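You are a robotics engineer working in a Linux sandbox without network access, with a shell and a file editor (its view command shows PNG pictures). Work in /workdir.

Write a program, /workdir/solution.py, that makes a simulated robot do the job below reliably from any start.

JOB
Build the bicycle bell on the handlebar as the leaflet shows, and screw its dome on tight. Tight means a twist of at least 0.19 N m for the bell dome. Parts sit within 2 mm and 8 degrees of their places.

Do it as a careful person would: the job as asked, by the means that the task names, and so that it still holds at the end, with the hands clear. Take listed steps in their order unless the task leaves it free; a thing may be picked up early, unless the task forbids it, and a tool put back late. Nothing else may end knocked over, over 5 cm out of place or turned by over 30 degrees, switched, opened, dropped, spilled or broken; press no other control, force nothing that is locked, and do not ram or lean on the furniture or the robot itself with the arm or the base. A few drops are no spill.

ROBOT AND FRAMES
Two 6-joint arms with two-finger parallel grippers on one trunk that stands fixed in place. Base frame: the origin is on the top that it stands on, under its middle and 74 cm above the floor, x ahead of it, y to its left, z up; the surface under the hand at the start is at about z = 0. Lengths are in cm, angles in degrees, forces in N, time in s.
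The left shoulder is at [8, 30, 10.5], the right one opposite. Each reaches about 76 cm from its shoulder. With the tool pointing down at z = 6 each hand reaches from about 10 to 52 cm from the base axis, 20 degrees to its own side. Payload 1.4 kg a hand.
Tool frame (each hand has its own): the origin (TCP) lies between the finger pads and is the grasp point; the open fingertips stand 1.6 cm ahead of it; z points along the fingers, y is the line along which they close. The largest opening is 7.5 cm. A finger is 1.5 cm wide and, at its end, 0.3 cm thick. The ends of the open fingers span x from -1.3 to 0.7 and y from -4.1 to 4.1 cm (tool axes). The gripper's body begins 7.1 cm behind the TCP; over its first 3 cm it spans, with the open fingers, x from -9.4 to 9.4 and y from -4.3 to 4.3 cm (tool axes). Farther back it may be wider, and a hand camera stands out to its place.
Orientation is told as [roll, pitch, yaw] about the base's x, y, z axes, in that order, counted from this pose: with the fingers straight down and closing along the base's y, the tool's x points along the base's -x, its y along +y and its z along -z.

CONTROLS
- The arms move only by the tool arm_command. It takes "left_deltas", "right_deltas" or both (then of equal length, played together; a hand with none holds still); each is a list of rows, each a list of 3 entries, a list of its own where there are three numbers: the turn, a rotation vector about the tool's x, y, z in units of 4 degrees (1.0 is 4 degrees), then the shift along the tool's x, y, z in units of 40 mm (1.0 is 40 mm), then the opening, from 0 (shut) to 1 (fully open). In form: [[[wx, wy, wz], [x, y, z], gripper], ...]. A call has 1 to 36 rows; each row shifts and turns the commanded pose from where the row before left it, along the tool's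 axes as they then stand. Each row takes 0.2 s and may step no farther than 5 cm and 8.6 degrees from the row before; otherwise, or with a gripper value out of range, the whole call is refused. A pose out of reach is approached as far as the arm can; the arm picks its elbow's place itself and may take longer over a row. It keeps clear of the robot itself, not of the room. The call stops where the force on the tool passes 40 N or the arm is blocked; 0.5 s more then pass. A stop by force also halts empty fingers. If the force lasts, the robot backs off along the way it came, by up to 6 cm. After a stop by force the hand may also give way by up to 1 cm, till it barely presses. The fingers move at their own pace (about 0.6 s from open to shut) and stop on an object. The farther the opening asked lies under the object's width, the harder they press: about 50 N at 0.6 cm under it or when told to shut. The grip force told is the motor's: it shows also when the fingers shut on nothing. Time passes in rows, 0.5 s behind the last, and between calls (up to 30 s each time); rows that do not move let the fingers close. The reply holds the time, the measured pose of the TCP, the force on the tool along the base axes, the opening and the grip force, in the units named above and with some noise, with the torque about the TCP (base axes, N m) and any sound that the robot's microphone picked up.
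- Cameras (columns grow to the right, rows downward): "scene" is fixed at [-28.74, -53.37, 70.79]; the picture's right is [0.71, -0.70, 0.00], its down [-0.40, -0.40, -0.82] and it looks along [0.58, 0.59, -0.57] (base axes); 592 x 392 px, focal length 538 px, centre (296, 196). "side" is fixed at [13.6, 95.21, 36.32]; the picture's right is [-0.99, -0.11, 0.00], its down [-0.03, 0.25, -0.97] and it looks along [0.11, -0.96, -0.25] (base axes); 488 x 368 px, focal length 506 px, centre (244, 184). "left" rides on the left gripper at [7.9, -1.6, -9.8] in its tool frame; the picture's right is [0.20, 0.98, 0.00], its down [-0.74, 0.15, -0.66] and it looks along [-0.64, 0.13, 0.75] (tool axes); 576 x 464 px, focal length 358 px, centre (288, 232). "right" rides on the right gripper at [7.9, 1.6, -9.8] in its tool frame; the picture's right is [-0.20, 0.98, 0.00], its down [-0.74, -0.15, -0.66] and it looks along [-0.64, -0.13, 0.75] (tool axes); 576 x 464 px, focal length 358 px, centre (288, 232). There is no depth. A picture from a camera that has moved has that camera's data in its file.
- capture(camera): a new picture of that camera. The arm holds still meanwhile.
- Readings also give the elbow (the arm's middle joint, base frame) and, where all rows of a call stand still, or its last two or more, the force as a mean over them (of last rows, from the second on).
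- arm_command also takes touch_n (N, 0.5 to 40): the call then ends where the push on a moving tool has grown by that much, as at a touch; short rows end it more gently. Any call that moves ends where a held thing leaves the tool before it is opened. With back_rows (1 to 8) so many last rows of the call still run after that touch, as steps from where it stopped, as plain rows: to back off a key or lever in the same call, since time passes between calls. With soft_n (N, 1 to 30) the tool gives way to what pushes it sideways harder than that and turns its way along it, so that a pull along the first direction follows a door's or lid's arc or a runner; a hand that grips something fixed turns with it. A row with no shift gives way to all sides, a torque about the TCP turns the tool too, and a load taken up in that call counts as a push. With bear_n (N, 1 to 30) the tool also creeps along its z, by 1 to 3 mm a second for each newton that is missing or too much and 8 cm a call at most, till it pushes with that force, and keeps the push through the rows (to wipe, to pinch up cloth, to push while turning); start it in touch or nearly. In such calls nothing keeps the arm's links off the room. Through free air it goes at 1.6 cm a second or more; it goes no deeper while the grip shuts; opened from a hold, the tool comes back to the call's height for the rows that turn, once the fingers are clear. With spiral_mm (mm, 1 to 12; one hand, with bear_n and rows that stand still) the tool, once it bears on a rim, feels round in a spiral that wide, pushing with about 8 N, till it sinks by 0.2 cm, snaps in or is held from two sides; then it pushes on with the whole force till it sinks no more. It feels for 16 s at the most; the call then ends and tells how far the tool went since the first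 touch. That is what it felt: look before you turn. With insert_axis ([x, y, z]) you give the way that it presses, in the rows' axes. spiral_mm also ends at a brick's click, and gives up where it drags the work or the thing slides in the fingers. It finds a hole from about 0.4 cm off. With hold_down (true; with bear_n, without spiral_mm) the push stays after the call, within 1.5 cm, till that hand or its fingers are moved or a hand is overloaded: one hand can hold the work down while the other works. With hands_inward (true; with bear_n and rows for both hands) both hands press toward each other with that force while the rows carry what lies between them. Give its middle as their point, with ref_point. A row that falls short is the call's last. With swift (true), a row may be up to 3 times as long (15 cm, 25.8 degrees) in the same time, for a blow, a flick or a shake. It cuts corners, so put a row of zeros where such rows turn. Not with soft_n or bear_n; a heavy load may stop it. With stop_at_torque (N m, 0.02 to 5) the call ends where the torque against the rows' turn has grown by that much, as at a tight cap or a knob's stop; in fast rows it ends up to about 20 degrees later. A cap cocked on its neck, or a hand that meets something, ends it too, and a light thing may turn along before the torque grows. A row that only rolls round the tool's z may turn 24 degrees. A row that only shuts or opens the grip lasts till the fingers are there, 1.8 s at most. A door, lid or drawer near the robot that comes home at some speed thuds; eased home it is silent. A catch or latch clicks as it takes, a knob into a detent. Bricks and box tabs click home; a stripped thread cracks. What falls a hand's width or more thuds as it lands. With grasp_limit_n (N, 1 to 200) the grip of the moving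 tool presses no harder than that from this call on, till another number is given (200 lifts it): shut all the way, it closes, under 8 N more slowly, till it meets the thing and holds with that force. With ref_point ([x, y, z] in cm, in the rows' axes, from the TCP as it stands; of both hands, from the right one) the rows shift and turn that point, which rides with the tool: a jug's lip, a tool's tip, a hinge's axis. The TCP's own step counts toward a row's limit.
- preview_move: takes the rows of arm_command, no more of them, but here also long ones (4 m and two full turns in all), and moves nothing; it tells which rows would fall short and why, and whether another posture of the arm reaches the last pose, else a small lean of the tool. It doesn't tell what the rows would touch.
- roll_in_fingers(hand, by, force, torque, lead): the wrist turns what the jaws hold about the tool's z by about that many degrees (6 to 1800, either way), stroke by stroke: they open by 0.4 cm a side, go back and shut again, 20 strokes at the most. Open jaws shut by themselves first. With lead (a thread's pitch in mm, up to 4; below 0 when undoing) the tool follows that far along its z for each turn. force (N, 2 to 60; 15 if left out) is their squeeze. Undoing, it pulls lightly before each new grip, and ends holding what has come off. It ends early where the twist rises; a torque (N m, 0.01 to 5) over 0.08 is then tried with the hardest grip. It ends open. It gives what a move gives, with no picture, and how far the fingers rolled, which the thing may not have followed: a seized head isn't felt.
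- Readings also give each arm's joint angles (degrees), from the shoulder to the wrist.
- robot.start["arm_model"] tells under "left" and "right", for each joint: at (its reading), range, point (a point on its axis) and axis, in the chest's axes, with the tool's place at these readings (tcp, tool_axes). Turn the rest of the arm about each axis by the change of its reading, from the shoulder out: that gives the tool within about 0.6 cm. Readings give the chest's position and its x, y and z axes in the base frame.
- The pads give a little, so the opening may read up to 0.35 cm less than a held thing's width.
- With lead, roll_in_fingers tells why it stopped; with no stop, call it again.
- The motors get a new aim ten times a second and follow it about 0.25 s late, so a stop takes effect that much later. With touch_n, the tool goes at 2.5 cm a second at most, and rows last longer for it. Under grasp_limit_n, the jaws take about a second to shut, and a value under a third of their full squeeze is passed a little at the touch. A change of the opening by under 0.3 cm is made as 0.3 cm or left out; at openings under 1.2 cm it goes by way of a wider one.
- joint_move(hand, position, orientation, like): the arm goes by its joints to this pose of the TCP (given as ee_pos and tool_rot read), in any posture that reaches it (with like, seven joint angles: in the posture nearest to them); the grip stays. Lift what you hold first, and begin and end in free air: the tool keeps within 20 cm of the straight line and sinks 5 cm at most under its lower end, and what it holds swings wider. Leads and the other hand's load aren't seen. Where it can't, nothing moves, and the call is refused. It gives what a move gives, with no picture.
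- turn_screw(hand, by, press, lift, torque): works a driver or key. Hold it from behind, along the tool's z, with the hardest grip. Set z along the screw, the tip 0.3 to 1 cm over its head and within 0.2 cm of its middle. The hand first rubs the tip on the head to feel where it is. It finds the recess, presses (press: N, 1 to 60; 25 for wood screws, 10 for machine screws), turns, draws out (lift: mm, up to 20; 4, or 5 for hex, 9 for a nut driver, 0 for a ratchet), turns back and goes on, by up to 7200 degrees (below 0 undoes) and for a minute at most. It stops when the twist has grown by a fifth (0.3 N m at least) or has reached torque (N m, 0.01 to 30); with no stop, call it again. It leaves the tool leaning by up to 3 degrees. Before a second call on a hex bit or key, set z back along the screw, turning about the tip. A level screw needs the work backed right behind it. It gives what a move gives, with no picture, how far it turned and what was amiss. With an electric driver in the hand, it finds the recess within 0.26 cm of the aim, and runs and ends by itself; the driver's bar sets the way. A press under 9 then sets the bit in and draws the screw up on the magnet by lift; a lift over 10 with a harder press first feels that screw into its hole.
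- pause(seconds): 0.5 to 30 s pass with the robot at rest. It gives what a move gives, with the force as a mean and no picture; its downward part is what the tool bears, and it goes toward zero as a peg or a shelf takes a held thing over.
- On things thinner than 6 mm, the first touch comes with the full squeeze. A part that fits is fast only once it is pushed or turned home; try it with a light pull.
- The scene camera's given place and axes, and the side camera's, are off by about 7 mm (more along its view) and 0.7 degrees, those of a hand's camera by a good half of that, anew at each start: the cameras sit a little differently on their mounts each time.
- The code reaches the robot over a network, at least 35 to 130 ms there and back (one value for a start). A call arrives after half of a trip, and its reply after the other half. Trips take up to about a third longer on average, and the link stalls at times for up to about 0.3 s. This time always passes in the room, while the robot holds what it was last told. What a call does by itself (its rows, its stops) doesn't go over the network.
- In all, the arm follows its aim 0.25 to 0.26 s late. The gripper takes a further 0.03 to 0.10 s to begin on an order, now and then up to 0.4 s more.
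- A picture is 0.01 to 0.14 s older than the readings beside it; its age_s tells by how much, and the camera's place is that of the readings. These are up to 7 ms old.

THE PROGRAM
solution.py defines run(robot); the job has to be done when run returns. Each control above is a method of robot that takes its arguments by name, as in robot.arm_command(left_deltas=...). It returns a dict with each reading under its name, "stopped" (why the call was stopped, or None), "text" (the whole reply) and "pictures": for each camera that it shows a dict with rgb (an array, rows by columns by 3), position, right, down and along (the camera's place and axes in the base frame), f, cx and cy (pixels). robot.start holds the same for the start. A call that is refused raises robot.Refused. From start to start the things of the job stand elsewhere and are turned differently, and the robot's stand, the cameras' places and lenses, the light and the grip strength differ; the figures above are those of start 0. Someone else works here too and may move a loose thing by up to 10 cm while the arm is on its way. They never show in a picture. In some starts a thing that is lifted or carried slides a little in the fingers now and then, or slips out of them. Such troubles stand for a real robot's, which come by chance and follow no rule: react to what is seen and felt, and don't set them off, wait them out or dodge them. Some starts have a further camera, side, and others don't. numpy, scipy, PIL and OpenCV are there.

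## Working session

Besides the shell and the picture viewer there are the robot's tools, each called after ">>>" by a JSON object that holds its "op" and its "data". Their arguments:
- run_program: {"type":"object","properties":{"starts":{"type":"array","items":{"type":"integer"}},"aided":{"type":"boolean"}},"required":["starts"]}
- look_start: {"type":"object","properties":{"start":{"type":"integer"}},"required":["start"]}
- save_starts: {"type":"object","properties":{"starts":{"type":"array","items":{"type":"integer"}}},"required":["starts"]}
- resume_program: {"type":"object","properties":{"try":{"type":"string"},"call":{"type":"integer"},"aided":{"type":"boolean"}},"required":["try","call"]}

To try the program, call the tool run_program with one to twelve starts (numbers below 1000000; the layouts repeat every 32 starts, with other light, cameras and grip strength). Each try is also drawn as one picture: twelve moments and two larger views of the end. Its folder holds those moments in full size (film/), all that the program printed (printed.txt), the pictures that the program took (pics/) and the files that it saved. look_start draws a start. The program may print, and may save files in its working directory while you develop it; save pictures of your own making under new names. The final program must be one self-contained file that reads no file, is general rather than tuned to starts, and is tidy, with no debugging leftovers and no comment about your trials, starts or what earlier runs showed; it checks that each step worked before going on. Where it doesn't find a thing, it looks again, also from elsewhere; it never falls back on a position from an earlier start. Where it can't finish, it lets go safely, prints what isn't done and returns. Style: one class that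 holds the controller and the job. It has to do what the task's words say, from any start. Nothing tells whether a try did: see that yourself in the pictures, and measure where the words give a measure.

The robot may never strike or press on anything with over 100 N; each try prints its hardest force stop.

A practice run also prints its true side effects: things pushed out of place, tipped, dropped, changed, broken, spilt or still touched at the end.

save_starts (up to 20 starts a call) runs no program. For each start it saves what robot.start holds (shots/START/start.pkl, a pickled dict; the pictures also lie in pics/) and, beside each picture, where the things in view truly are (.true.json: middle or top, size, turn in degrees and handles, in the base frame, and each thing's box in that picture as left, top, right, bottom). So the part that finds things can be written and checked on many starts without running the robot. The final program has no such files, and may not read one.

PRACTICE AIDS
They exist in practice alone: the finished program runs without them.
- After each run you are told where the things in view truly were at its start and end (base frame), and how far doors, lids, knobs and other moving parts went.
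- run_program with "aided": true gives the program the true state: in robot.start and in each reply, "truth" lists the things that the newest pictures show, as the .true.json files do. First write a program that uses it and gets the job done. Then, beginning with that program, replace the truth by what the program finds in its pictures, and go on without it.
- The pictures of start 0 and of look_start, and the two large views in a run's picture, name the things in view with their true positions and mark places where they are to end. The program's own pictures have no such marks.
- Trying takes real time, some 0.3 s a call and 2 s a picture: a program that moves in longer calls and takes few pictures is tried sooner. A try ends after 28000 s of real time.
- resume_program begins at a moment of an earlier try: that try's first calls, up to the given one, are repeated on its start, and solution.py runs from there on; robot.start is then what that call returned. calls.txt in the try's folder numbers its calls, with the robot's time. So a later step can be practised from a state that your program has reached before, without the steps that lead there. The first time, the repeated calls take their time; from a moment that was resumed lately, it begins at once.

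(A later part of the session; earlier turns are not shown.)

```bash
cd /workdir; cat dev/p3_vision.py dev/p4_arm.py
```

```text
# --------------------------------------------------------------------------------------------- vision

HORIZON_DIP = .1  # how far under the level a mirror shows the far edge of the table


def ramp(value, low, high):
    return np.clip((value - low) / (high - low), 0, 1)


def picture(shot, T=None):
    """A picture made ready for fitting: its tone, how much each pixel looks like each paint, and its camera."""
    rgb = shot['rgb'].astype(np.float32)
    r, g, b = np.moveaxis(cv2.GaussianBlur(rgb, (0, 0), .8), 2, 0)
    light = (r + g + b) / 3 + 10
    warm = ramp((r - b) / light, .14, .3)
    red = ramp((r - np.maximum(g, b)) / light, .4, .75)
    yellow = (np.minimum(r, g) - b) / light
    brass = ramp(cv2.morphologyEx(yellow.clip(np.median(yellow)), cv2.MORPH_TOPHAT, np.ones((27, 27))), .08, .24)
    tints = [0 * r, red, ramp((b - np.maximum(r, g)) / light, .2, .42), brass,
             warm * (1 - red), (1 - warm) * ramp(np.minimum(r, b), 70, 120), ramp(np.minimum(r, b), 70, 120)]
    if T is None:
        T = pose(shift=shot['position'])
        T[:3, :3] = Rotation.from_matrix(np.transpose([shot['right'], shot['down'], shot['along']])).as_matrix()
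    return NS(tone=cv2.GaussianBlur(np.sqrt(rgb + 4), (0, 0), .6), tints=np.array(tints), T=T, f=shot['f'],
              glare=ramp(light, 190, 230), centre=np.array([shot['cx'], shot['cy']]) - .5,
              size=np.array(rgb.shape[1::-1]), screens=[])


def project(pic, points):
    seen = carry(inv(pic.T), points)
    return seen[..., :2] / np.maximum(seen[..., 2:], 1e-3) * pic.f + pic.centre


def framed(pic, pixels, border=3):
    return ((pixels > border) & (pixels < pic.size - 1 - border)).all(-1)


def cast(pic, pixel, height):
    """Where the ray through a pixel comes down to this height."""
    ray = pic.T[:3, :3] @ np.r_[(pixel - pic.centre) / pic.f, 1]
    return pic.T[:3, 3] + ray * (height - pic.T[2, 3]) / min(ray[2], -1e-3)


def hidden(placed, eye, points, slack):
    """Which points lie behind or inside the placed shapes, these grown by the slack."""
    out = np.zeros(len(points), bool)
    for body, T in placed:
        back = inv(T)
        start, ends = carry(back, eye), carry(back, points)
        for solid in body.solids:
            a = solid.normals @ start - solid.offsets - slack
            b = ends @ solid.normals.T - solid.offsets - slack
            near = ~((a > 0) & (b > 0)).any(1)
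            b = b[near]
            cross = a / np.where(a == b, 1e-9, a - b)
            out[near] |= np.where(a > 0, cross, 0).max(1) < np.where(b > 0, cross, 1).min(1)
    return out


def uncovered(pic):
    """Which pixels show something else than the camera's own hand."""
    pixels = np.mgrid[2:pic.size[1]:4, 2:pic.size[0]:4][::-1]
    far = carry(pic.T, 20 * np.c_[(pixels.reshape(2, -1).T - pic.centre) / pic.f, np.ones(pixels[0].size)])
    free = ~hidden(pic.screens, pic.T[:3, 3], far, .15).reshape(pixels.shape[1:])
    return cv2.resize(free.astype(np.uint8), tuple(pic.size), interpolation=cv2.INTER_NEAREST)


def edges(body, T, pic, screens=(), stride=1):
    """The edge points of a shape that the picture should show, with their pixels and outward directions."""
    eye = carry(inv(T), pic.T[:3, 3])
    rays, faces = unit(eye - body.points), np.array([body.face_a, body.face_b])
    facing = (faces * rays).sum(2)
    front, skyward = facing > 0, 2 * facing * (faces @ T[2, :3]) > rays @ T[2, :3] - HORIZON_DIP
    outline = (front[0] != front[1]) & ~body.hole
    horizon = (skyward[0] != skyward[1]) & body.mirror & front.all(0)
    k = np.flatnonzero((outline | horizon | body.crease & front.any(0)) & (body.trust > 0))[::stride]
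    k = k[~hidden([(body, np.eye(4))], eye, body.points[k], -.012)]
    points = carry(T, body.points[k])
    pixels = project(pic, points)
    run = project(pic, carry(T, body.points[k] + body.runs[k])) - pixels
    normals = unit(run[:, ::-1] * [1, -1])
    outward = project(pic, carry(T, body.points[k] + .01 * (body.face_a[k] + body.face_b[k]))) - pixels
    normals *= np.where((normals * outward).sum(1, keepdims=True) < 0, -1, 1)
    weight = np.minimum(norm(run, axis=1), 6) * body.trust[k] * np.where(outline | horizon | body.hole, 1, .4)[k]
    paint = np.where(horizon, PAINTS.index('ivory'), body.paint * outline)[k]
    shown = framed(pic, pixels) & ~hidden([*pic.screens, *screens], pic.T[:3, 3], points, .06)
    return NS(points=points[shown], pixels=pixels[shown], normals=normals[shown], weight=weight[shown],
              paint=paint[shown], share=weight[shown].sum() / max(weight.sum(), 1e-9))


def tint_at(pic, paint, pixels, glare=0.):
    """How much these pixels look like a paint; glare, which may hide any paint, counts for this much."""
    column, row = np.moveaxis(np.clip(np.rint(pixels).astype(int), 0, pic.size - 1), -1, 0)
    return np.maximum(pic.tints[paint, row, column], glare * pic.glare[row, column])


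def tone_at(pic, pixels):
    return cv2.remap(pic.tone, pixels.astype(np.float32), None, cv2.INTER_LINEAR, borderMode=cv2.BORDER_REPLICATE)


def probe(pic, edge, reach):
    """How far outward of each edge point the likeliest edge of the picture lies, and how clear it is."""
    steps = np.arange(-reach - .5, reach + .51, .25)
    line = edge.pixels[:, None] + steps[:, None] * edge.normals[:, None]
    aside = edge.normals[:, None, ::-1] * [.7, -.7]
    profile = (tone_at(pic, line - aside) + tone_at(pic, line) + tone_at(pic, line + aside)) / 3
    slope, steps, line = norm(profile[:, 4:] - profile[:, :-4], axis=2), steps[2:-2], line[:, 2:-2]
    peak = np.pad((slope[:, 1:-1] >= slope[:, 2:]) & (slope[:, 1:-1] > slope[:, :-2]), ((0, 0), (1, 1)))
    across, paint = 2 * edge.normals[:, None], edge.paint[:, None]
    parting = tint_at(pic, paint, line - across, .4) - tint_at(pic, paint, line + across)
    fitting = np.where(paint > 0, .25 + ramp(parting, 0, .5), 1)
    merit = peak * np.minimum(slope, 2) * fitting * np.exp(-.5 * (steps / (.7 * reach)) ** 2)
    i, j = np.arange(len(merit)), merit.argmax(1).clip(2, len(steps) - 3)
    before, top, after = slope[i, j - 2], slope[i, j], slope[i, j + 2]
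    between = np.clip(.25 * (before - after) / np.minimum(before - 2 * top + after, -1e-6), -.25, .25)
    return steps[j] + between, np.minimum(top, 1) ** 2 * np.minimum(fitting[i, j], 1) * (merit.max(1) > .05)


def fit(body, T, pic, spread, reaches=(4, 3, 2, 1.5), screens=(), expected=None, axes=np.eye(3)):
    """The pose near T whose edges lie on the picture's.

    spread tells how far it may be turned and shifted from the expected pose, along the given axes.
    """
    expected, axes = T if expected is None else expected, np.kron(np.eye(2), axes)
    stiffness = axes / np.square(spread) @ axes.T
    for reach in reaches:
        edge = edges(body, T, pic, screens)
        if len(edge.points) < 12:
            return NS(T=T, match=0., share=0., sureness=0 * stiffness)
        miss, clear = probe(pic, edge, reach)
        weight = edge.weight * clear / (1 + (miss / (.1 * reach ** 2 + .3)) ** 2) / max(reach, 2)
        seen = carry(inv(pic.T), edge.points)
        by_shift = (np.c_[edge.normals, -(edge.normals * seen[:, :2]).sum(1) / seen[:, 2]]
                    * pic.f / seen[:, 2:]) @ pic.T[:3, :3].T
        J = np.c_[np.radians(np.cross(edge.points - T[:3, 3], by_shift)), by_shift]
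        sureness = J.T @ (J * weight[:, None])
        step = np.linalg.solve(sureness + stiffness, J.T @ (weight * miss) + stiffness @ gap(expected, T))
        T = nudged(T, step)
    found = np.average(clear * np.exp(-(miss - J @ step) ** 2), weights=edge.weight)
    painted = (edge.paint > 0) * edge.weight
    inside = (tint_at(pic, edge.paint, edge.pixels - 2 * edge.normals, .7) @ painted + 1) / (painted.sum() + 1)
    return NS(T=T, match=found * np.sqrt(inside), share=edge.share, sureness=sureness)


def merit(found):
    return found.match * np.sqrt(found.share)


def slide(body, T, pic, span, screens=(), width=2.5):
    """Slides a shape level across the picture, up to span pixels, to where its edges fall best."""
    edge = edges(body, T, pic, screens, stride=2 + len(body.points) // 1500)
    if len(edge.points) < 8:
        return 0., T
    count = int(np.ceil(span / width))
    shifts = np.mgrid[-count:count + 1, -count:count + 1].reshape(2, -1).T * width
    inner, outer = (edge.pixels + shifts[:, None] + side * width * edge.normals for side in (-1, 1))
    contrast = np.minimum(norm(tone_at(pic, inner) - tone_at(pic, outer), axis=2) / 3, 1)
    parting = tint_at(pic, edge.paint, inner) - tint_at(pic, edge.paint, outer)
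    scores = np.average(contrast + parting, axis=1, weights=edge.weight) * np.sqrt(edge.share)
    middle = edge.points.mean(0)
    return scores.max(), shifted(T, cast(pic, project(pic, middle) + shifts[scores.argmax()], middle[2]) - middle)


WIDE, NARROW = (9, 7, 6, 5, 4, 3, 2, 1.5), (4, 3, 2, 1.5, 1.5)


def blobs(pic, name):
    """The patches that may belong to a thing, largest first."""
    look = LOOKS[name]
    mask = (pic.tints[PAINTS.index(look.paint)] > .5) * uncovered(pic)
    _, _, stats, middles = cv2.connectedComponentsWithStats(mask)
    found = []
    for count, pixel in zip(stats[1:, 4], middles[1:]):
        spot = cast(pic, pixel, 1.2)
        scale = pic.f / norm(spot - pic.T[:3, 3])
        if look.area[0] < count / scale ** 2 < look.area[1] and scale > 7 and norm(spot) < 70:
            found.append(NS(pixel=pixel, spot=spot, scale=scale, area=count / scale ** 2))
    return sorted(found, key=lambda blob: -blob.area)


def search(name, pic, blob, rest, floor, spread, screens=()):
    """Tries a thing at a patch in every yaw, lying in this way on a floor of this height."""
    body, look = SHAPES[name], LOOKS[name]
    poses = pose(np.outer(range(0, 360 if rest[0] % 180 else look.yaws, 12), Z)) @ lying(name, rest, floor)
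    spot, large = cast(pic, blob.pixel, carry(poses[0], look.anchor)[2]), look.span > 2
    tries = sorted((slide(body, shifted(T, spot - carry(T, look.anchor)), pic, look.span * blob.scale, screens,
                          6 if large else 2) for T in poses), key=lambda tried: -tried[0])
    reaches = (18, 13) + WIDE if large else WIDE[3:]
    return max((fit(body, T, pic, spread, reaches, screens) for _, T in tries[:3]), key=lambda found: found.match)


def measure(body, pic, expected, tight, loose, screens=(), axes=np.eye(3)):
    """The pose of a thing near the expected one: within the tight spread, unless the loose one fits clearly better."""
    starts = [(expected, NARROW), (expected, WIDE), (slide(body, expected, pic, 15, screens)[1], WIDE[2:])]
    near, free = (max((fit(body, T, pic, spread, reaches, screens, expected, axes) for T, reaches in starts),
                      key=lambda found: found.match) for spread in (tight, loose))
    near.note = free.note = np.r_[near.match, free.match, gap(free.T, near.T)]  # dbg
    return free if free.match > 1.05 * near.match + .05 else near


def camera_on_tool(pic):
    """Corrects the told place of a hand's camera by where its own fingers show in a picture."""
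    view = NS(**vars(pic))
    view.T, view.screens = DOWN @ inv(pic.tool) @ pic.T, []
    starts = [slide(pic.fingers, shifted(DOWN, Z * depth), view, 24)[1] for depth in (-.4, 0, .4)]
    best = max((fit(pic.fingers, T, view, [.3, .3, .3, .5, .5, .5], WIDE) for T in starts), key=lambda f: f.match)
    return inv(best.T) @ view.T, best.match


def find_leaflet(pics, bell):
    """The leaflet's pose behind the handlebar, from where its printed face and its bright foot stand out."""
    lean = np.array([np.sin(np.radians(LEAFLET_LEAN)), 0, np.cos(np.radians(LEAFLET_LEAN))])
    foot, rises = np.outer(np.linspace(-19, 19, 8), Y), np.outer(np.linspace(3, 27, 5), lean)
    face = np.r_[rises - 18 * Y, rises - 6 * Y, rises + 6 * Y, rises + 18 * Y]
    beside = np.r_[rises - 24 * Y, rises + 24 * Y]
    grid = np.mgrid[-30:31:2, 5:36, -20:51:2].reshape(3, -1).T
    poses = bell @ pose(np.outer(grid[:, 0], Z), np.c_[grid[:, 1:], np.full(len(grid), -TABLE_TO_FLOOR)])
    scores = np.zeros(len(poses))
    for pic in pics:
        bright, brush = pic.tints[PAINTS.index('bright')], np.ones((5, 5))
        lines = cv2.morphologyEx(pic.tone.mean(2), cv2.MORPH_BLACKHAT, brush) * cv2.dilate(bright, brush)
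        printed, free = ramp(cv2.blur(lines, (31, 31)), .03, .12), uncovered(pic)
        for image, points, weight in ((bright, foot + 1.3 * lean, 2), (bright, foot - 1.5 * X, -2),
                                      (printed, face, 1), (printed, beside, -1)):
            pixels = project(pic, carry(poses, points))
            column, row = np.moveaxis(np.clip(pixels, 0, pic.size - 1).astype(int), -1, 0)
            votes = (image - .4 * (weight > 0)) * free
            scores += weight * (votes[row, column] * framed(pic, pixels)).sum(1)
    return poses[scores.argmax()]


# ----------------------------------------------------------------------------------------------- arms

HANDS = ('left', 'right')
JOINTS = [0, 1, 3, 4, 5, 6]  # the readings list a third joint that this arm doesn't have
DOWN = pose([0, 180, 0])  # the tool pointing down, closing along y
TIP = 1.6  # from the TCP to the fingertips
WIDEST = 7.5


def read_tool(reading, hand):
    turn = Rotation.from_euler('xyz', reading[hand + '_tool_rot'], degrees=True).as_rotvec(degrees=True)
    return pose(turn, reading[hand + '_ee_pos']) @ DOWN


def partner(hand):
    return HANDS[hand == 'left']


def arm_model(start, hand):
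    told = start['arm_model'][hand]
    chest = pose(shift=start['chest position'])
    chest[:3, :3] = np.transpose(start['chest axes'])
    home = pose(Rotation.from_matrix(np.transpose(told['tool_axes'])).as_rotvec(degrees=True), told['tcp'])
    points, lens = carry(chest, np.array(told['point'])[JOINTS]), picture(start['pictures'][hand])
    return NS(at=np.array(told['at'])[JOINTS], limits=np.array(told['range'])[JOINTS], home=chest @ home,
              points=points, axes=unit(np.array(told['axis'])[JOINTS] @ chest[:3, :3].T), foot=points[0] * [1, 1, 0],
              offsets=np.zeros(6), drift=np.eye(4), lens=lens,
              mount=inv(read_tool(start, hand)) @ lens.T, opening=WIDEST, held=None, parked=False)


def forward(arm, q):
    """The tool's pose at these joint angles, and how a degree of each joint nudges it."""
    T, axes, points = np.eye(4), [], []
    for i, (axis, point) in enumerate(zip(arm.axes, arm.points)):
        T = T @ pose(shift=point) @ pose(np.multiply.outer(q[..., i] - arm.at[i], axis)) @ pose(shift=-point)
        axes.append(T[..., :3, :3] @ axis)
        points.append(carry(T, point))
    T, axes = T @ arm.home, np.stack(axes, -1)
    levers = T[..., :3, 3:] - np.stack(points, -1)
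    return T, np.concatenate([axes, np.radians(np.cross(axes, levers, axis=-2))], -2)


def inverse(arm, T):
    """Joint angles for these tool poses, elbow up, and how many degrees the tightest joint has to spare."""
    q = np.tile(arm.at, T.shape[:-2] + (1,))
    bearing = heading(carry(T, [-4.4, 0, -12]) - arm.foot)
    q[..., 0] = bearing * arm.axes[0, 2]
    q[..., 5] = wrap(heading(T[..., :3, 1]) - 90 - bearing) * np.sign(arm.axes[5, 2])
    scale = np.array([.3, .3, .3, 1, 1, 1])
    for _ in range(12):
        reached, J = forward(arm, q)
        miss, J = gap(T, reached) * scale, J * scale[:, None]
        Jt = np.swapaxes(J, -1, -2)
        step = np.linalg.solve(Jt @ J + 1e-4 * np.eye(6), Jt @ miss[..., None])[..., 0]
        q = q + step / np.maximum(np.abs(step).max(-1, keepdims=True) / 30, 1)
    q[..., 5] = wrap(q[..., 5])
    spare = np.minimum(q - arm.limits[:, 0], arm.limits[:, 1] - q).min(-1)
    return q, np.where(norm(miss, axis=-1) < .02, spare, -90)


def between(a, b, step, turn=7.):
    """Poses on the straight way from a to b, without a."""
    way = gap(b, a)
    count = int(np.ceil(max(norm(way[3:]) / step, norm(way[:3]) / turn, 1e-6)))
    return nudged(a, np.outer(np.arange(1, count + 1) / count, way))


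def backed(tool, distance):
    return tool @ pose(shift=-Z * distance)


def hull_points(opening):
    """Points on the skin of the hand with its camera, in the tool frame."""
    fingers = []
    for z in np.r_[TIP:-2:-.3, -2:-7.2:-.85]:
        far, thick = (np.interp(z, FINGER[:, 0], column) for column in FINGER[:, 1:].T)
        pad = opening / 2 + .047 * (TIP - z)
        for share in np.linspace(0, 1, 3 + int(-far / .4) if z > -2 else 4):
            x, back = far + share * (.57 - far), pad + thick * share + min(thick, .45) * (1 - share)
            fingers += [(x, side * y, z) for side in (1, -1) for y in (pad, back)]
    body = [*product((-9.4, -6, -2.5, 1), (-4.6, 0, 4.6), (-7.1, -10)), *product((6.5, 9.4), (-3, 3), (-8.8, -12)),
            *[(x, y, z) for z in (-14, -19, -24) for x, y in arc(5, count=8, at=(-4.4, 0))]]
    return np.array(fingers + body)


def clearance(points, placed, enough=3., margin=0.):
    """How far each stack of points keeps from the placed shapes, beyond its margins; more than enough isn't told."""
    least = np.full(points.shape[:-1], float(enough))
    for body, T in placed:
        local = carry(inv(T), points)
        for solid in body.solids:
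            near = ((local > solid.corners.min(0) - enough) & (local < solid.corners.max(0) + enough)).all(-1)
            least[near] = np.minimum(least[near], (local[near] @ solid.normals.T - solid.offsets).max(-1))
    return (least - margin).min(-1)


def hand_room(tools, opening, placed, enough=3.):
    """How far a hand in these poses keeps from the placed shapes, beyond a margin that grows from the fingertips."""
    points = hull_points(opening)
    margins = np.interp(TIP - points[:, 2], (0, 1, 3, 8), (0, .2, .25, .7))
    return clearance(carry(tools, points), placed, enough, margins)


def whole_hand(tool, opening):
    """A hand with its wrist and camera, as placed shapes."""
    wrist = shape(prism(oblong(10.4, 5.6), -13, -6.5, 'plain', step=9), disc(6.5, -30, -13, 'plain', (-4.4, 0), step=9))
    return [(finger_shape(opening), tool), (wrist, tool)]


# ---------------------------------------------------------------------------------------------- parts

def grasps(name, *kinds):
    """The ways to hold a part: the tool's poses in its frame, the widths, and whether it can be seated so.

    Each kind tells the width, the point that is pinched, how far the fingertips pass it, and the yaws and tilts.
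    """
    found = []
    for kind, (width, point, depth, yaws, tilts) in enumerate(kinds):
        tools = np.array([pose(Z * yaw, point) @ pose(Y * tilt) @ DOWN @ pose(shift=[-.06, 0, depth - TIP])
                          for yaw, tilt in product(yaws, tilts)])
        free = clearance(carry(tools, hull_points(width + .3)), [(SHAPES[name], np.eye(4))]) > 0
        found += [(T, width, kind) for T in tools[free]]
    tools, widths, kind = map(np.array, zip(*found))
    return NS(tools=tools, widths=widths, seats=kind == 0)


def takeovers(name, giving, width):
    """The grasps by which a second hand can take a part that is held so, their widths, and how awkward they are."""
    part = PARTS[name]
    steep = angle(part.grasps.tools[:, :3, 2], -Z) < 17
    tools = pose(np.outer(part.alike, Z))[:, None] @ backed(part.grasps.tools[steep], -.15)
    tools, widths = tools.reshape(-1, 4, 4), np.tile(part.grasps.widths[steep], len(part.alike))
    giver, room = whole_hand(giving, width + RELEASE), np.zeros(len(tools))
    for taken in set(widths):
        room[widths == taken] = np.min([hand_room(backed(tools[widths == taken], back), taken + SLACK, giver, 1.2)
                                        for back in (-.3, 2)], 0)
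    return tools, widths, np.exp(np.minimum((.15 - room) / .25, 20))


SLACK, NEAR, RELEASE = 1., .75, .45  # how much wider than a part the fingers open: to take it, on the bell, to leave it
STEEP, ROUND = range(-16, 17, 4), range(-180, 180, 10)
ANY_YAW, BOTH_WAYS = range(0, 360, 15), (0, 180)
TURNING = ('lever', 'striker')  # these spin on their pins, and have to point a certain way

# The parts in the leaflet's order: the seat on the bell, the height at which the part meets its pin,
# the yaws that make no difference, and the grasps.
PARTS = {
    'lever': NS(seat=pose(Z * (PIN_LINE + 180), [*LEVER_PIN, 0]), entry=PIN_TOP, alike=(0,), grasps=grasps(
        'lever', (.89, (0, 0, .62), .24, ANY_YAW, STEEP[::2]), (1.68, (2.57, -.18, .7), .3, (-4, 176), ROUND),
        *[(.59, (2.57, y - .18, .85), .15, (86, 266), ROUND) for y in (-.5, .5)])),
    'gear': NS(seat=pose(shift=[*GEAR_PIN, 0]), entry=PIN_TOP, alike=ANY_YAW, grasps=grasps(
        'gear', (1.86, (0, 0, .65), .35, (0,), STEEP), (1.86, (0, 0, .62), .2, (0,), ROUND),
        (.78, (0, 0, .2), .15, (0,), ROUND))),
    'bridge': NS(seat=pose(Z * PIN_LINE, [*(LEVER_PIN + GEAR_PIN) / 2, .8]), entry=PIN_TOP, alike=BOTH_WAYS,
                 grasps=grasps('bridge', (3.52, (0, 0, .3), .2, (90,), STEEP), (3.52, (0, 0, .21), .15, (90,), ROUND),
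                               (.92, (0, 0, .3), .2, (0,), STEEP), (.92, (1.1, 0, .21), .15, BOTH_WAYS, ROUND))),
    'striker': NS(seat=pose(Z * 90, [0, 0, .4]), entry=POST_TOP, alike=BOTH_WAYS, grasps=grasps(
        'striker', (4.29, (0, 0, 1.29), .4, (90,), STEEP), (4.29, (0, 0, 1.25), .25, (90,), ROUND),
        (1.16, (0, 0, 1.06), .3, (0,), ROUND), (1.25, (1.52, 0, 1.2), .3, (-25, 0, 25, 155, 180, 205), ROUND),
        (.78, (0, 0, .35), .2, range(0, 180, 45), ROUND))),
    'dome': NS(seat=pose(shift=[0, 0, .8]), entry=1.25, alike=ANY_YAW, grasps=grasps(
        'dome', (2 * DOME_RADIUS, (0, 0, .9), .5, (0,), (0,)), (2 * DOME_RADIUS, (0, 0, .5), .3, (0,), ROUND))),
}
```

```bash
cd /workdir; sed -n 1,480p dev/p5_job.py
```

```text
# ------------------------------------------------------------------------------------------------ job

import sys; sys.path.insert(0, '/workdir/dev'); np.set_printoptions(linewidth=200, suppress=True, precision=2)  # dbg
HOVER = 3.5  # how high over a grasp or a seat the hand stops to look
PARKING = (17, -15, 14)  # the stance of an idle hand
OPEN_HAND, IDLE_ARM = finger_shape(WIDEST), shape(disc(9, 0, 40, 'plain', step=9))
APART = 6  # how far from the meeting a hand begins and ends a hand-over
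STEP = .22  # the length of a step when feeling downward
PULL = np.array([1, 1, 1, .25, .25, 0])  # how far the command is led aside meanwhile, at the most
TIGHT = .19  # N m; the twist is read with the wrist's friction in it, so it is taken to twice that


class Trouble(Exception):
    """A step didn't come off, and may be tried again."""


class Failure(Exception):
    """The job can't be finished."""


class BellBuilder:
    """Moves the two arms, keeps track of where things are, and builds the bell."""

    def __init__(self, robot):
        self.robot = robot
        self.reading = robot.start
        self.arms = {hand: arm_model(robot.start, hand) for hand in HANDS}
        self.active = HANDS[0]
        self.places = {}
        self.last_known = np.eye(4)
        self.seated = []
        self.sightings = []
        self.tried = []
        self.fixtures = shape(
            prism(oblong(150, 150), -5, 0, 'plain', step=50), disc(6.5, 0, 12, 'plain'), disc(3.5, 12, 90, 'plain'),
            *[disc(4.3, 0, 35, 'plain', arm.foot[:2]) for arm in self.arms.values()])
        self.table = np.mgrid[0:60:3, -57:48:3, 1:2].reshape(3, -1).T
        self.unseen = np.ones(len(self.table))

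    def say(self, *a): getattr(self.robot, 'say', print)(f'{self.reading["time_s"]:6.1f} #{getattr(self.robot, "n", 0)}', *[np.round(x, 2) if isinstance(x, (float, np.floating, np.ndarray)) else x for x in a])  # dbg
    # -- moving

    def joints(self, hand):
        return np.array(self.reading[hand + '_joint angles'])[JOINTS]

    def width(self, hand):
        return self.reading[hand + '_gripper_width']

    def holds(self, hand):
        """Tells whether something keeps the fingers from closing as far as they are told."""
        return self.width(hand) > self.arms[hand].opening + .2

    def correction(self, hand, q):
        """From where the tool is read to where it truly is, at these joint readings."""
        arm = self.arms[hand]
        return arm.drift @ forward(arm, q + arm.offsets)[0] @ inv(forward(arm, q)[0])

    def tool(self, hand):
        return self.correction(hand, self.joints(hand)) @ read_tool(self.reading, hand)

    def rows(self, hand, path):
        arm = self.arms[hand]
        aims = inv(self.correction(hand, inverse(arm, path)[0] - arm.offsets)) @ path
        steps = twist(inv(np.concatenate([[read_tool(self.reading, hand)], aims[:-1]])) @ aims) / 4
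        return [[step[:3].tolist(), step[3:].tolist(), arm.opening / WIDEST] for step in steps]

    def command(self, hand, rows, **options):
        self.active = hand
        try:
            self.reading = self.robot.arm_command(**{hand + '_deltas': rows}, **options)
        except self.robot.Refused as refusal:
            raise Trouble(f'a move was refused: {refusal}')
        return self.reading['stopped']

    def stay(self, hand, count=1, **options):
        return self.command(hand, [[[0, 0, 0], [0, 0, 0], self.arms[hand].opening / WIDEST]] * count, **options)

    def follow(self, hand, path, **options):
        """Moves through these poses. A stop is a trouble, unless an option asks for it: then True is returned."""
        self.arms[hand].parked = False
        while len(path):
            path = np.r_[between(self.tool(hand), path[0], 4.), path[1:]]
            stopped, path = self.command(hand, self.rows(hand, path[:36]), **options), path[36:]
            if self.arms[hand].held and not self.holds(hand):
                raise Trouble(f'the {self.arms[hand].held.name} has slipped out of the fingers')
            if stopped and options:
                return True
            if stopped:
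                raise Trouble(stopped)

    def move(self, hand, goal, step=1.):
        self.follow(hand, between(self.tool(hand), goal, step))

    def settle(self, hand, goal, within=.05, tries=4):
        """Moves to a pose in free air, and makes up for what the soft joints leave."""
        for _ in range(tries):
            self.move(hand, goal, .6)
            miss = gap(goal, self.tool(hand))
            if norm(miss[3:5]) < within and abs(miss[5]) < 3 * within and norm(miss[:3]) < 1:
                break
            if norm(self.reading[hand + '_force']) > 6:
                raise Trouble(f'the {hand} hand is caught on something')

    def lower(self, hand, goal, past=0.):
        """Comes down onto a pose, or so far past it, in small steps; the joints stick if they have to reverse.

        Where the hand bears on something first, it eases off. Returns how high over the pose it got to.
        """
        pull, lag = np.zeros(6), 0
        while lag < 2:
            here = self.tool(hand)
            miss = gap(goal, here)
            if miss[5] > past - .05:
                self.say('lower free', miss)  # dbg
                return -miss[5]
            step = np.clip(pull + miss / 2, -PULL, PULL) - pull
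            pull, step[5] = pull + step, max(.6 * (miss[5] - past) - .04, -STEP)
            self.move(hand, nudged(here, step))
            sunk = (here - self.tool(hand))[2, 3]
            lag -= step[5] + sunk
            if sunk < .06 and self.reading[hand + '_force'][2] > 3.5:
                break
        here = self.tool(hand)
        self.say('lower bears', gap(goal, here), lag, self.reading[hand + '_force'][2])  # dbg
        self.move(hand, shifted(here, Z * np.clip(lag - .1, 0, .7)))
        return (here - goal)[2, 3]

    def grip(self, hand, opening, **options):
        self.arms[hand].opening = min(opening, WIDEST)
        self.stay(hand, **options)

    def placed(self, *but):
        return [(SHAPES[name], T) for name, T in self.places.items() if name not in but]

    def obstacles(self, hand, *but):
        """What a hand has to keep clear of; the other one will be parked, unless it holds a part."""
        other = partner(hand)
        beside = (whole_hand(self.tool(other), self.width(other)) if self.arms[other].held else
                  [(IDLE_ARM, pose(shift=carry(self.stance(other, *PARKING), Z * TIP)))])
        return [(self.fixtures, np.eye(4)), *beside, *self.placed(*but)]

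    def room(self, hand, tools, opening, *but, enough=3.):
        return hand_room(tools, opening, self.obstacles(hand, *but), enough)

    def can_hold(self, hand, place):
        """Tells whether the hand can bring its part to this place, as it holds it now."""
        arm = self.arms[hand]
        tool = place @ inv(arm.held.T)
        return inverse(arm, tool)[1] > 1 and self.room(hand, tool, arm.held.width + .15, enough=1) > -.25

    def raised(self, hand, T, height):
        """T lifted to this height, if lower, and leaning outward as far as the arm needs for that."""
        arm = self.arms[hand]
        outward = unit((T[:3, 3] - arm.foot) * [1, 1, 0])
        leans = np.outer(np.arange(0, 44, 4), np.cross(outward, Z))
        poses = nudged(T, np.c_[leans, np.tile(Z * max(height - T[2, 3], 0), (len(leans), 1))])
        q, spare = inverse(arm, poses)
        best = np.minimum(spare, 2).argmax()
        return (poses[best], q[best]) if spare[best] > -1 else (T, inverse(arm, T)[0])

    def travel(self, hand, goal):
        """Goes to a pose in free air by the lowest way that keeps clear."""
        arm, routes = self.arms[hand], []
        arm.drift = np.eye(4)
        here = self.tool(hand)
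        for height in (0, 6, 9, 13, 16, 20):
            (a, q_a), (b, q_b) = self.raised(hand, here, height), self.raised(hand, goal, height)
            way = forward(arm, np.linspace(q_a, q_b, 41))[0]
            size = np.abs(twist(inv(way[:-1]) @ way[1:]))
            count = int(40 * max(norm(size[:, :3], axis=1).max() / 7, norm(size[:, 3:], axis=1).max() / 3.5)) + 1
            way = forward(arm, np.linspace(q_a, q_b, count + 1)[1:])[0]
            path = np.concatenate([between(here, a, 1.5), way, between(b, goal, 1.5)])
            probes = np.concatenate([between(p, q, 1.) for p, q in zip([here, *path], path)])
            room = self.room(hand, probes, max(arm.opening, self.width(hand)))
            if arm.held:
                load = carry(probes @ arm.held.T, SHAPES[arm.held.name].points[::15])
                room = np.minimum(room, clearance(load, self.obstacles(hand)))
            from_end = np.minimum(*(norm(probes[:, :3, 3] - T[:3, 3], axis=1) * .3 + end
                                    for T, end in ((here, room[0]), (goal, room[-1]))))
            routes.append((np.minimum(room - np.minimum(from_end - .2, 2), 0).min(), -height, path))
            if routes[-1][0] == 0:
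                break
        if max(r[0] for r in routes) < -.5: self.say('tight route', np.array([r[0] for r in routes]))  # dbg
        self.follow(hand, max(routes, key=lambda route: route[:2])[2])

    def stance(self, hand, radius, bearing, height, lean=0, roll=0):
        """A tool pose told from the arm's foot; bearing and roll count toward the robot's middle."""
        foot = self.arms[hand].foot
        inward = -np.sign(foot[1])
        return (pose(Z * bearing * inward, foot) @ pose(-Y * lean, [radius, 0, height])
                @ pose(Z * roll * inward) @ DOWN)

    def park(self, hand):
        if not self.arms[hand].parked:
            self.travel(hand, self.stance(hand, *PARKING))
            self.arms[hand].parked = True

    def go(self, hand, goal):
        """Travels with one hand, the other being out of the way."""
        self.park(partner(hand))
        self.travel(hand, goal)

    # -- looking

    def look(self, hand):
        pic = picture(self.robot.capture(camera=hand)['pictures'][hand])
        pic.hand, pic.q, pic.read = hand, self.joints(hand), read_tool(self.reading, hand)
        pic.fingers = finger_shape(self.width(hand))
        return self.repose(pic)

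    def repose(self, pic):
        """Brings the place of a picture's camera up to date with the calibration."""
        pic.tool = self.correction(pic.hand, pic.q) @ pic.read
        pic.T, pic.screens = pic.tool @ self.arms[pic.hand].mount, [(pic.fingers, pic.tool)]
        return pic

    def sight(self, name, pic):
        """Looks for the bell or the board in a picture, and keeps what it shows for the calibration."""
        for blob in blobs(pic, name)[:1]:
            found = search(name, pic, blob, UPRIGHT, 0, [3, 3, 10, 3, 3, 2])
            if found.match > LOOKS[name].match and found.share > .3:
                doubt = 9 * inv(found.sureness + .01 * np.eye(6)) + np.diag(np.square([.3, .3, .3, .12, .12, .12]))
                self.sightings.append(NS(name=name, hand=pic.hand, q=pic.q, merit=found.match * found.share,
                                         T=inv(self.correction(pic.hand, pic.q)) @ found.T,
                                         weight=np.linalg.cholesky(inv(doubt)).T))

    def calibrate(self):
        """Finds the joints' zero errors under which the bell and the board show level, and the bell at one place."""
        def misses(unknown):
            self.arms['left'].offsets, self.arms['right'].offsets = unknown[:6], unknown[6:12]
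            self.places['bell'] = pose(Z * unknown[12], [*unknown[13:], TABLE_TO_FLOOR])
            out = [unknown[:12]]
            for seen in self.sightings:
                T = self.correction(seen.hand, seen.q) @ seen.T
                if seen.name == 'board':
                    self.places['board'] = pose(Z * heading(T[:3, 0]), T[:3, 3] * [1, 1, 0])
                miss = seen.weight @ gap(self.places[seen.name], T)
                out.append(miss / (1 + miss @ miss / 16) ** .4)
            return np.concatenate(out)

        self.sightings.sort(key=lambda seen: seen.merit)
        bell = [seen.T for seen in self.sightings if seen.name == 'bell'][-1]
        guess = np.r_[np.zeros(12), heading(bell[:3, 0]), bell[:2, 3]]
        misses(least_squares(misses, guess, xtol=1e-3, ftol=1e-3).x)

    def stand(self, name, spot):
        """The height of the part's stand on the board if it is at this spot, else 0."""
        if name not in STANDS or 'board' not in self.places:
            return 0
        return STANDS[name][2] * (norm(np.abs(carry(inv(self.places['board']), spot)[:2]) - STANDS[name][:2]) < 1.5)

    def floor(self, name, spot):
        """The height of what a part at this spot would lie on."""
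        heights = np.arange(0, 2.2, .05)
        column = (spot * [1, 1, 0] + np.outer(heights, Z))[:, None]
        return heights[clearance(column, self.placed('leaflet', *PARTS)) < .02].max(initial=self.stand(name, spot))

    def grounded(self, name, T, way=Z):
        """T set straight if it is near a way that the part may lie, and moved along this way till it rests."""
        for rest in LOOKS[name].rests:
            up = T[:3, :3] @ lying(name, rest)[2, :3]
            if angle(up, Z) < 5:
                T = nudged(T, np.r_[np.degrees(np.cross(up, Z)), 0, 0, 0])
        points, way, stand = carry(T, SHAPES[name].points[::3]), way / way[2], self.stand(name, T[:3, 3])
        if stand and T[2, 2] > .99:
            return shifted(T, way * (stand - points[:, 2].min()))
        rises, ground = np.arange(-1.2, 1, .02), [(self.fixtures, np.eye(4)), *self.placed(name, 'leaflet')]
        free = clearance(points + np.outer(rises, way)[:, None], ground, .1) > -.08
        return shifted(T, way * min(rises[1:][free[1:] & ~free[:-1]] + .07, key=abs, default=0))

    def spot(self, name, pic, rests=None, least=0.):
        """Looks for a loose part anywhere in a picture; its edges have to match better than the least."""
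        others, finds = self.placed(name, 'board'), []
        for blob in blobs(pic, name)[:6]:
            if not hidden([(self.fixtures, np.eye(4)), *others], pic.T[:3, 3], blob.spot[None] + Z * .3, .25)[0]:
                finds += [search(name, pic, blob, rest, self.floor(name, blob.spot), [4, 4, 15, 2, 2, .4], others)
                          for rest in rests or LOOKS[name].rests]
                best = max(finds, key=merit)
                self.say('   rests', name, np.array([merit(f) for f in finds]), least)  # dbg
                if merit(best) > max(LOOKS[name].match, least):
                    self.places[name] = self.grounded(name, best.T, best.T[:3, 3] - pic.T[:3, 3])
                    self.say('spotted', name, best.match, best.share, twist(best.T))  # dbg
                    return True

    def in_view(self, hand, tool):
        """How well the hand's camera would show each point of the table from this pose."""
        lens = self.arms[hand].lens
        lens.T = tool @ self.arms[hand].mount
        shown = framed(lens, project(lens, self.table), 30)
        shown[shown] = ~hidden([(OPEN_HAND, tool), *self.placed(*PARTS, 'board')], lens.T[:3, 3], self.table[shown], .8)
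        return shown * np.minimum(26 / norm(self.table - lens.T[:3, 3], axis=1), 1) ** 3

    def find(self, names, doubt):
        """Looks about until these parts are spotted, first where the doubt about the table is greatest."""
        views = []
        for hand in HANDS:
            tools = np.array([self.stance(hand, radius, bearing, height, lean, roll)
                              for (radius, height, lean), bearing, roll in product(
                                  ((19, 13, 0), (27, 12, 0), (35, 10, 0), (43, 11, 20), (50, 12, 35)),
                                  range(-45, 91, 15), (-80, 0, 80))])
            tools = tools[(inverse(self.arms[hand], tools)[1] > 3) & (self.room(hand, tools, WIDEST) > 2)]
            views += [NS(hand=hand, tool=tool, shows=self.in_view(hand, tool)) for tool in tools]
        for _ in range(30):
            if all(name in self.places for name in names):
                return
            views.sort(key=lambda view: view.shows @ doubt * (.6 if self.arms[view.hand].parked else 1))
            view = views.pop()
            self.arms[view.hand].opening = WIDEST
            self.go(view.hand, view.tool)
            pic, doubt = self.look(view.hand), doubt * (1 - .85 * view.shows)
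            for name in names:
                if name not in self.places:
                    self.spot(name, pic)

    def survey(self):
        """Measures the cameras' and the joints' errors, and finds everything."""
        pics, outlooks = [], []
        for hand, arm in self.arms.items():
            self.go(hand, self.stance(hand, 25, 0, 24, 55))
            outlooks.append(self.look(hand))
            arm.mount, match = camera_on_tool(outlooks[-1])
            for radius, bearing, roll in ((24, 30, 0), (26, 60, 0), (30, 55, -70), (30, 35, 70), (28, 40, 110)):
                self.go(hand, self.stance(hand, radius, bearing, 15, 0, roll))
                pics.append(self.look(hand))
                for name in ('bell', 'board'):
                    self.sight(name, pics[-1])
        if not any(seen.name == 'bell' for seen in self.sightings):
            raise Trouble('the base of the bell is not to be seen')
        self.calibrate()
        self.places['leaflet'] = find_leaflet(
            [picture(self.robot.start['pictures']['scene']), *map(self.repose, outlooks + pics)], self.places['bell'])
        for pic in pics:
            self.unseen *= 1 - .85 * self.in_view(pic.hand, pic.tool)
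            for name in PARTS:
                if name not in self.places:
                    self.spot(name, pic)
        self.find(PARTS, self.unseen)
        return True

    # -- planning

    def efforts(self, hand, name, poses, slacks):
        """How awkward each grasp is on a part in each of these poses and like yaws; the more so if it was tried."""
        part, arm = PARTS[name], self.arms[hand]
        tools = (poses[:, None] @ pose(np.outer(part.alike, Z)))[:, :, None] @ part.grasps.tools
        tilt, effort = angle(tools[..., :3, 2], -Z), np.full(tools.shape[:3], np.inf)
        for width in set(part.grasps.widths):
            k = (tilt < 45) & (part.grasps.widths == width) & (norm(tools[..., :3, 3] - arm.foot, axis=-1) < 60)
            if k.any():
                spare = np.minimum(inverse(arm, tools[k])[1], inverse(arm, shifted(tools[k], Z * HOVER))[1])
                k[k], spare = spare > 2, spare[spare > 2]
                room = np.min([self.room(hand, tools[k], width + slack, name, enough=1.2) for slack in slacks], 0)
                effort[k] = 2 / spare + (tilt[k] / 35) ** 2 + np.exp(np.minimum(-room / .1, 20))
        repeats = sum((norm(tools[..., :3, 3] - T[:3, 3], axis=-1) < 1) & (np.abs(tools - T)[..., :3, :3] < .3).all((3, 4))
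                      for T in self.tried)
        return effort * (1 + repeats) + repeats ** 2 / 2

    def rate(self, name, poses, *slacks):
        """The same for both hands and the best of the like yaws, and the part's poses in that yaw."""
        poses = np.array(poses)
        effort = np.array([self.efforts(hand, name, poses, slacks) for hand in HANDS])
        return effort.min(2), poses[:, None] @ pose(np.multiply.outer(np.take(PARTS[name].alike, effort.argmin(2)), Z))

    def free_spots(self, name):
        """Free spots on the table: two that both hands reach, and one for each."""
        spots = np.mgrid[10:44:1.5, -40:40:1.5, 0:1].reshape(3, -1).T
        columns = spots[:, None] + np.outer((.5, 2, 5), Z)
        free = np.minimum(clearance(columns, self.placed(name), 12), norm(spots, axis=1) - 8)
        strain = [np.maximum(np.abs(norm(spots - arm.foot, axis=1) - 32) - 7, 0) for arm in self.arms.values()]
        chosen = []
        for needed in ((1, 1), (1, 1), (1, 0), (0, 1)):
            ease = np.sqrt(free.clip(0)) - .15 * (needed @ np.array(strain)) - .005 * np.abs(spots[:, 1])
            chosen.append(spots[ease.argmax()])
            free = free * (norm(spots - chosen[-1], axis=1) > 4)
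        return chosen

    def resting_place(self, hand):
        """A free spot for the held part, which lies upright there if the grasp allows."""
        arm, name = self.arms[hand], self.arms[hand].held.name
        spins = pose(np.outer(PARTS[name].alike, Z))
        lays = np.concatenate([lying(name, rest) @ spins for rest in LOOKS[name].rests])
        lay = lays[np.maximum(angle((lays @ inv(arm.held.T))[:, :3, 2], -Z), 38).argmin()]
        places = np.array([pose(Z * yaw, spot) @ lay for spot in self.free_spots(name) for yaw in range(0, 360, 15)])
        tools = places @ inv(arm.held.T)
        spare = np.minimum(inverse(arm, tools)[1], inverse(arm, shifted(tools, Z * HOVER))[1])
        room = self.room(hand, tools, arm.held.width + RELEASE, enough=1)
        return places[(np.minimum(spare, 12) + 20 * room + np.repeat((4, 4, 0, 0), len(places) // 4)).argmax()]

    def plan(self, name):
        """The first leg of the easiest way to the seat.

        The part may be put down to be taken anew, or handed over in the air to be turned upright.
        """
        part = PARTS[name]
        stops = [self.places[name], self.places['bell'] @ part.seat]
        ratings = [self.rate(name, stops[:1], SLACK), self.rate(name, stops[1:], 0, RELEASE)]
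        for detour in (False, True):
            if detour:
                stops += [pose(Z * yaw, spot) for spot in self.free_spots(name)
                          for yaw in range(0, LOOKS[name].yaws, 30)]
                ratings.append(self.rate(name, stops[2:], SLACK))
            effort, places = (np.concatenate(rated, 1) for rated in zip(*ratings))
            effort[:, 1, ~part.grasps.seats] = np.inf
            to_go = np.where(np.arange(len(stops)) == 1, 0, np.inf)
            for _ in range(3 * detour):
                to_go = np.minimum(to_go, 1 + (effort + (effort + to_go[:, None]).min(1, keepdims=True)).min((0, 2)))
            total = effort[:, :1] + effort + to_go[:, None]
            total[:, 0] = np.inf
            if total.min() < 2.5:
                break
        for h, g in zip(*np.unravel_index(effort[:, 0].argsort(axis=None)[:40], effort[:, 0].shape)):
            if effort[h, 0, g] + 5 < total.min():
                handing = takeovers(name, part.grasps.tools[g], part.grasps.widths[g])[2]
                total[h, 0, g] = effort[h, 0, g] + 5 + np.sort(handing)[:5].mean()
        if total.min() > 100:
            raise Trouble(f'there is no way to take hold of the {name}')
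        h, stop, g = np.unravel_index(total.argmin(), total.shape)
        self.say('plan', name, HANDS[h], 'stop', stop, 'total', total.min(), 'efforts', effort[h, 0, g], effort[h, stop, g], 'pick', twist(places[h, 0, g] @ part.grasps.tools[g] @ inv(DOWN)), 'put', twist(places[h, stop, g] @ part.grasps.tools[g] @ inv(DOWN)), 'w', part.grasps.widths[g])  # dbg
        return NS(hand=HANDS[h], width=part.grasps.widths[g], grasp=part.grasps.tools[g], goal=places[h, stop, g],
                  taking=inv(stops[0]) @ places[h, 0, g] @ part.grasps.tools[g], hands_over=stop == 0, seats=stop == 1)

    def meeting_efforts(self, giver, places, grasps):
        """How awkward it is to hand the held part over in these poses, to these grasps."""
        tools = {giver: places @ inv(self.arms[giver].held.T), partner(giver): places @ grasps}
        from_bell = norm(places[:, :2, 3] - self.places['bell'][:2, 3], axis=1)
        effort = places[:, 2, 3] / 8 + 2 * ramp(from_bell, 9, 3)
        for hand, T in tools.items():
            effort[(T[:, 2, 2] > .2) | (angle(T[:, :3, 2], places[:, :3, 3] - self.arms[hand].foot) > 110)] = np.inf
        for (hand, T), back in product(tools.items(), (0, APART)):
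            free = effort < 1e4
            effort[free] += np.exp((6 - inverse(self.arms[hand], backed(T[free], back))[1]) / 6)
        for (hand, T), back in product(tools.items(), (0, APART)):
            free = effort < 1e4
            room = hand_room(backed(T[free], back), 4, [(self.fixtures, np.eye(4)), *self.placed()])
            effort[free] += np.exp(np.minimum((1.5 - room) / .5, 20))
        return effort

    def meeting(self, giver):
        """Where the other hand can take the held part over: its pose in the air, the grasp and the width."""
        held, dice = self.arms[giver].held, np.random.default_rng(0)
        grasps, widths, handing = takeovers(held.name, inv(held.T), held.width)
        giving, points = [(finger_shape(held.width), inv(held.T))], SHAPES[held.name].points[::20]
        handing += [3 * hidden(giving, eye[:3, 3], points, 0).mean() for eye in grasps @ self.arms[partner(giver)].mount]
        k = dice.choice(np.flatnonzero(handing < handing.min() + .7), 20000)
        places = pose(Rotation.from_quat(dice.normal(size=(len(k), 4))).as_rotvec(degrees=True),
                      dice.uniform((14, -20, 5), (42, 20, 24), (len(k), 3)))
        for spread in (3, 2, 1, 0):
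            effort = handing[k] + self.meeting_efforts(giver, places, grasps[k])
            best = np.repeat(effort.argsort()[:20], 40)
            k, places = k[best], nudged(places[best], spread * dice.normal(0, (5, 5, 5, 1, 1, 1), (len(best), 6)))
        self.say('meeting', effort.min(), handing[k[0]], places[0, :3, 3], *[(T[:3, 2].round(1), T[:3, 0].round(1)) for T in (places[0] @ inv(held.T), places[0] @ grasps[k[0]])], widths[k[0]])  # dbg
        if effort.min() > 100:
            raise Trouble(f'the {held.name} cannot be handed over')
        return places[0], grasps[k[0]], widths[k[0]]

    # -- handling

    def correct(self, pic, seen, known):
        """Takes the difference between where a thing is seen and where it is for the hand's error in this posture."""
        arm = self.arms[pic.hand]
        arm.drift = known @ inv(seen) @ arm.drift
        self.repose(pic)

    def anchor(self, name, pic, spread):
        """Corrects the hand's place by the bell or the board, if the picture shows enough of it."""
        held, known = self.arms[pic.hand].held, self.places[name]
        screens = self.placed('bell', 'board', 'leaflet') + ([(SHAPES[held.name], pic.tool @ held.T)] if held else [])
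        found = max((fit(SHAPES[name], known, pic, spread, reaches, screens)
                     for reaches in (WIDE, (24, 18, 13) + WIDE)), key=lambda found: found.match)
        self.say('anchor', name, found.match, found.share, gap(found.T, known))  # dbg
        if found.match > LOOKS[name].match and found.share > .15:
            self.correct(pic, found.T, known)
            return True

    def check_hold(self, pic):
        """Measures how the part sits in the fingers, and tells whether it is to be seen there.

        How deep it sits is known better by touch than by a picture.
```

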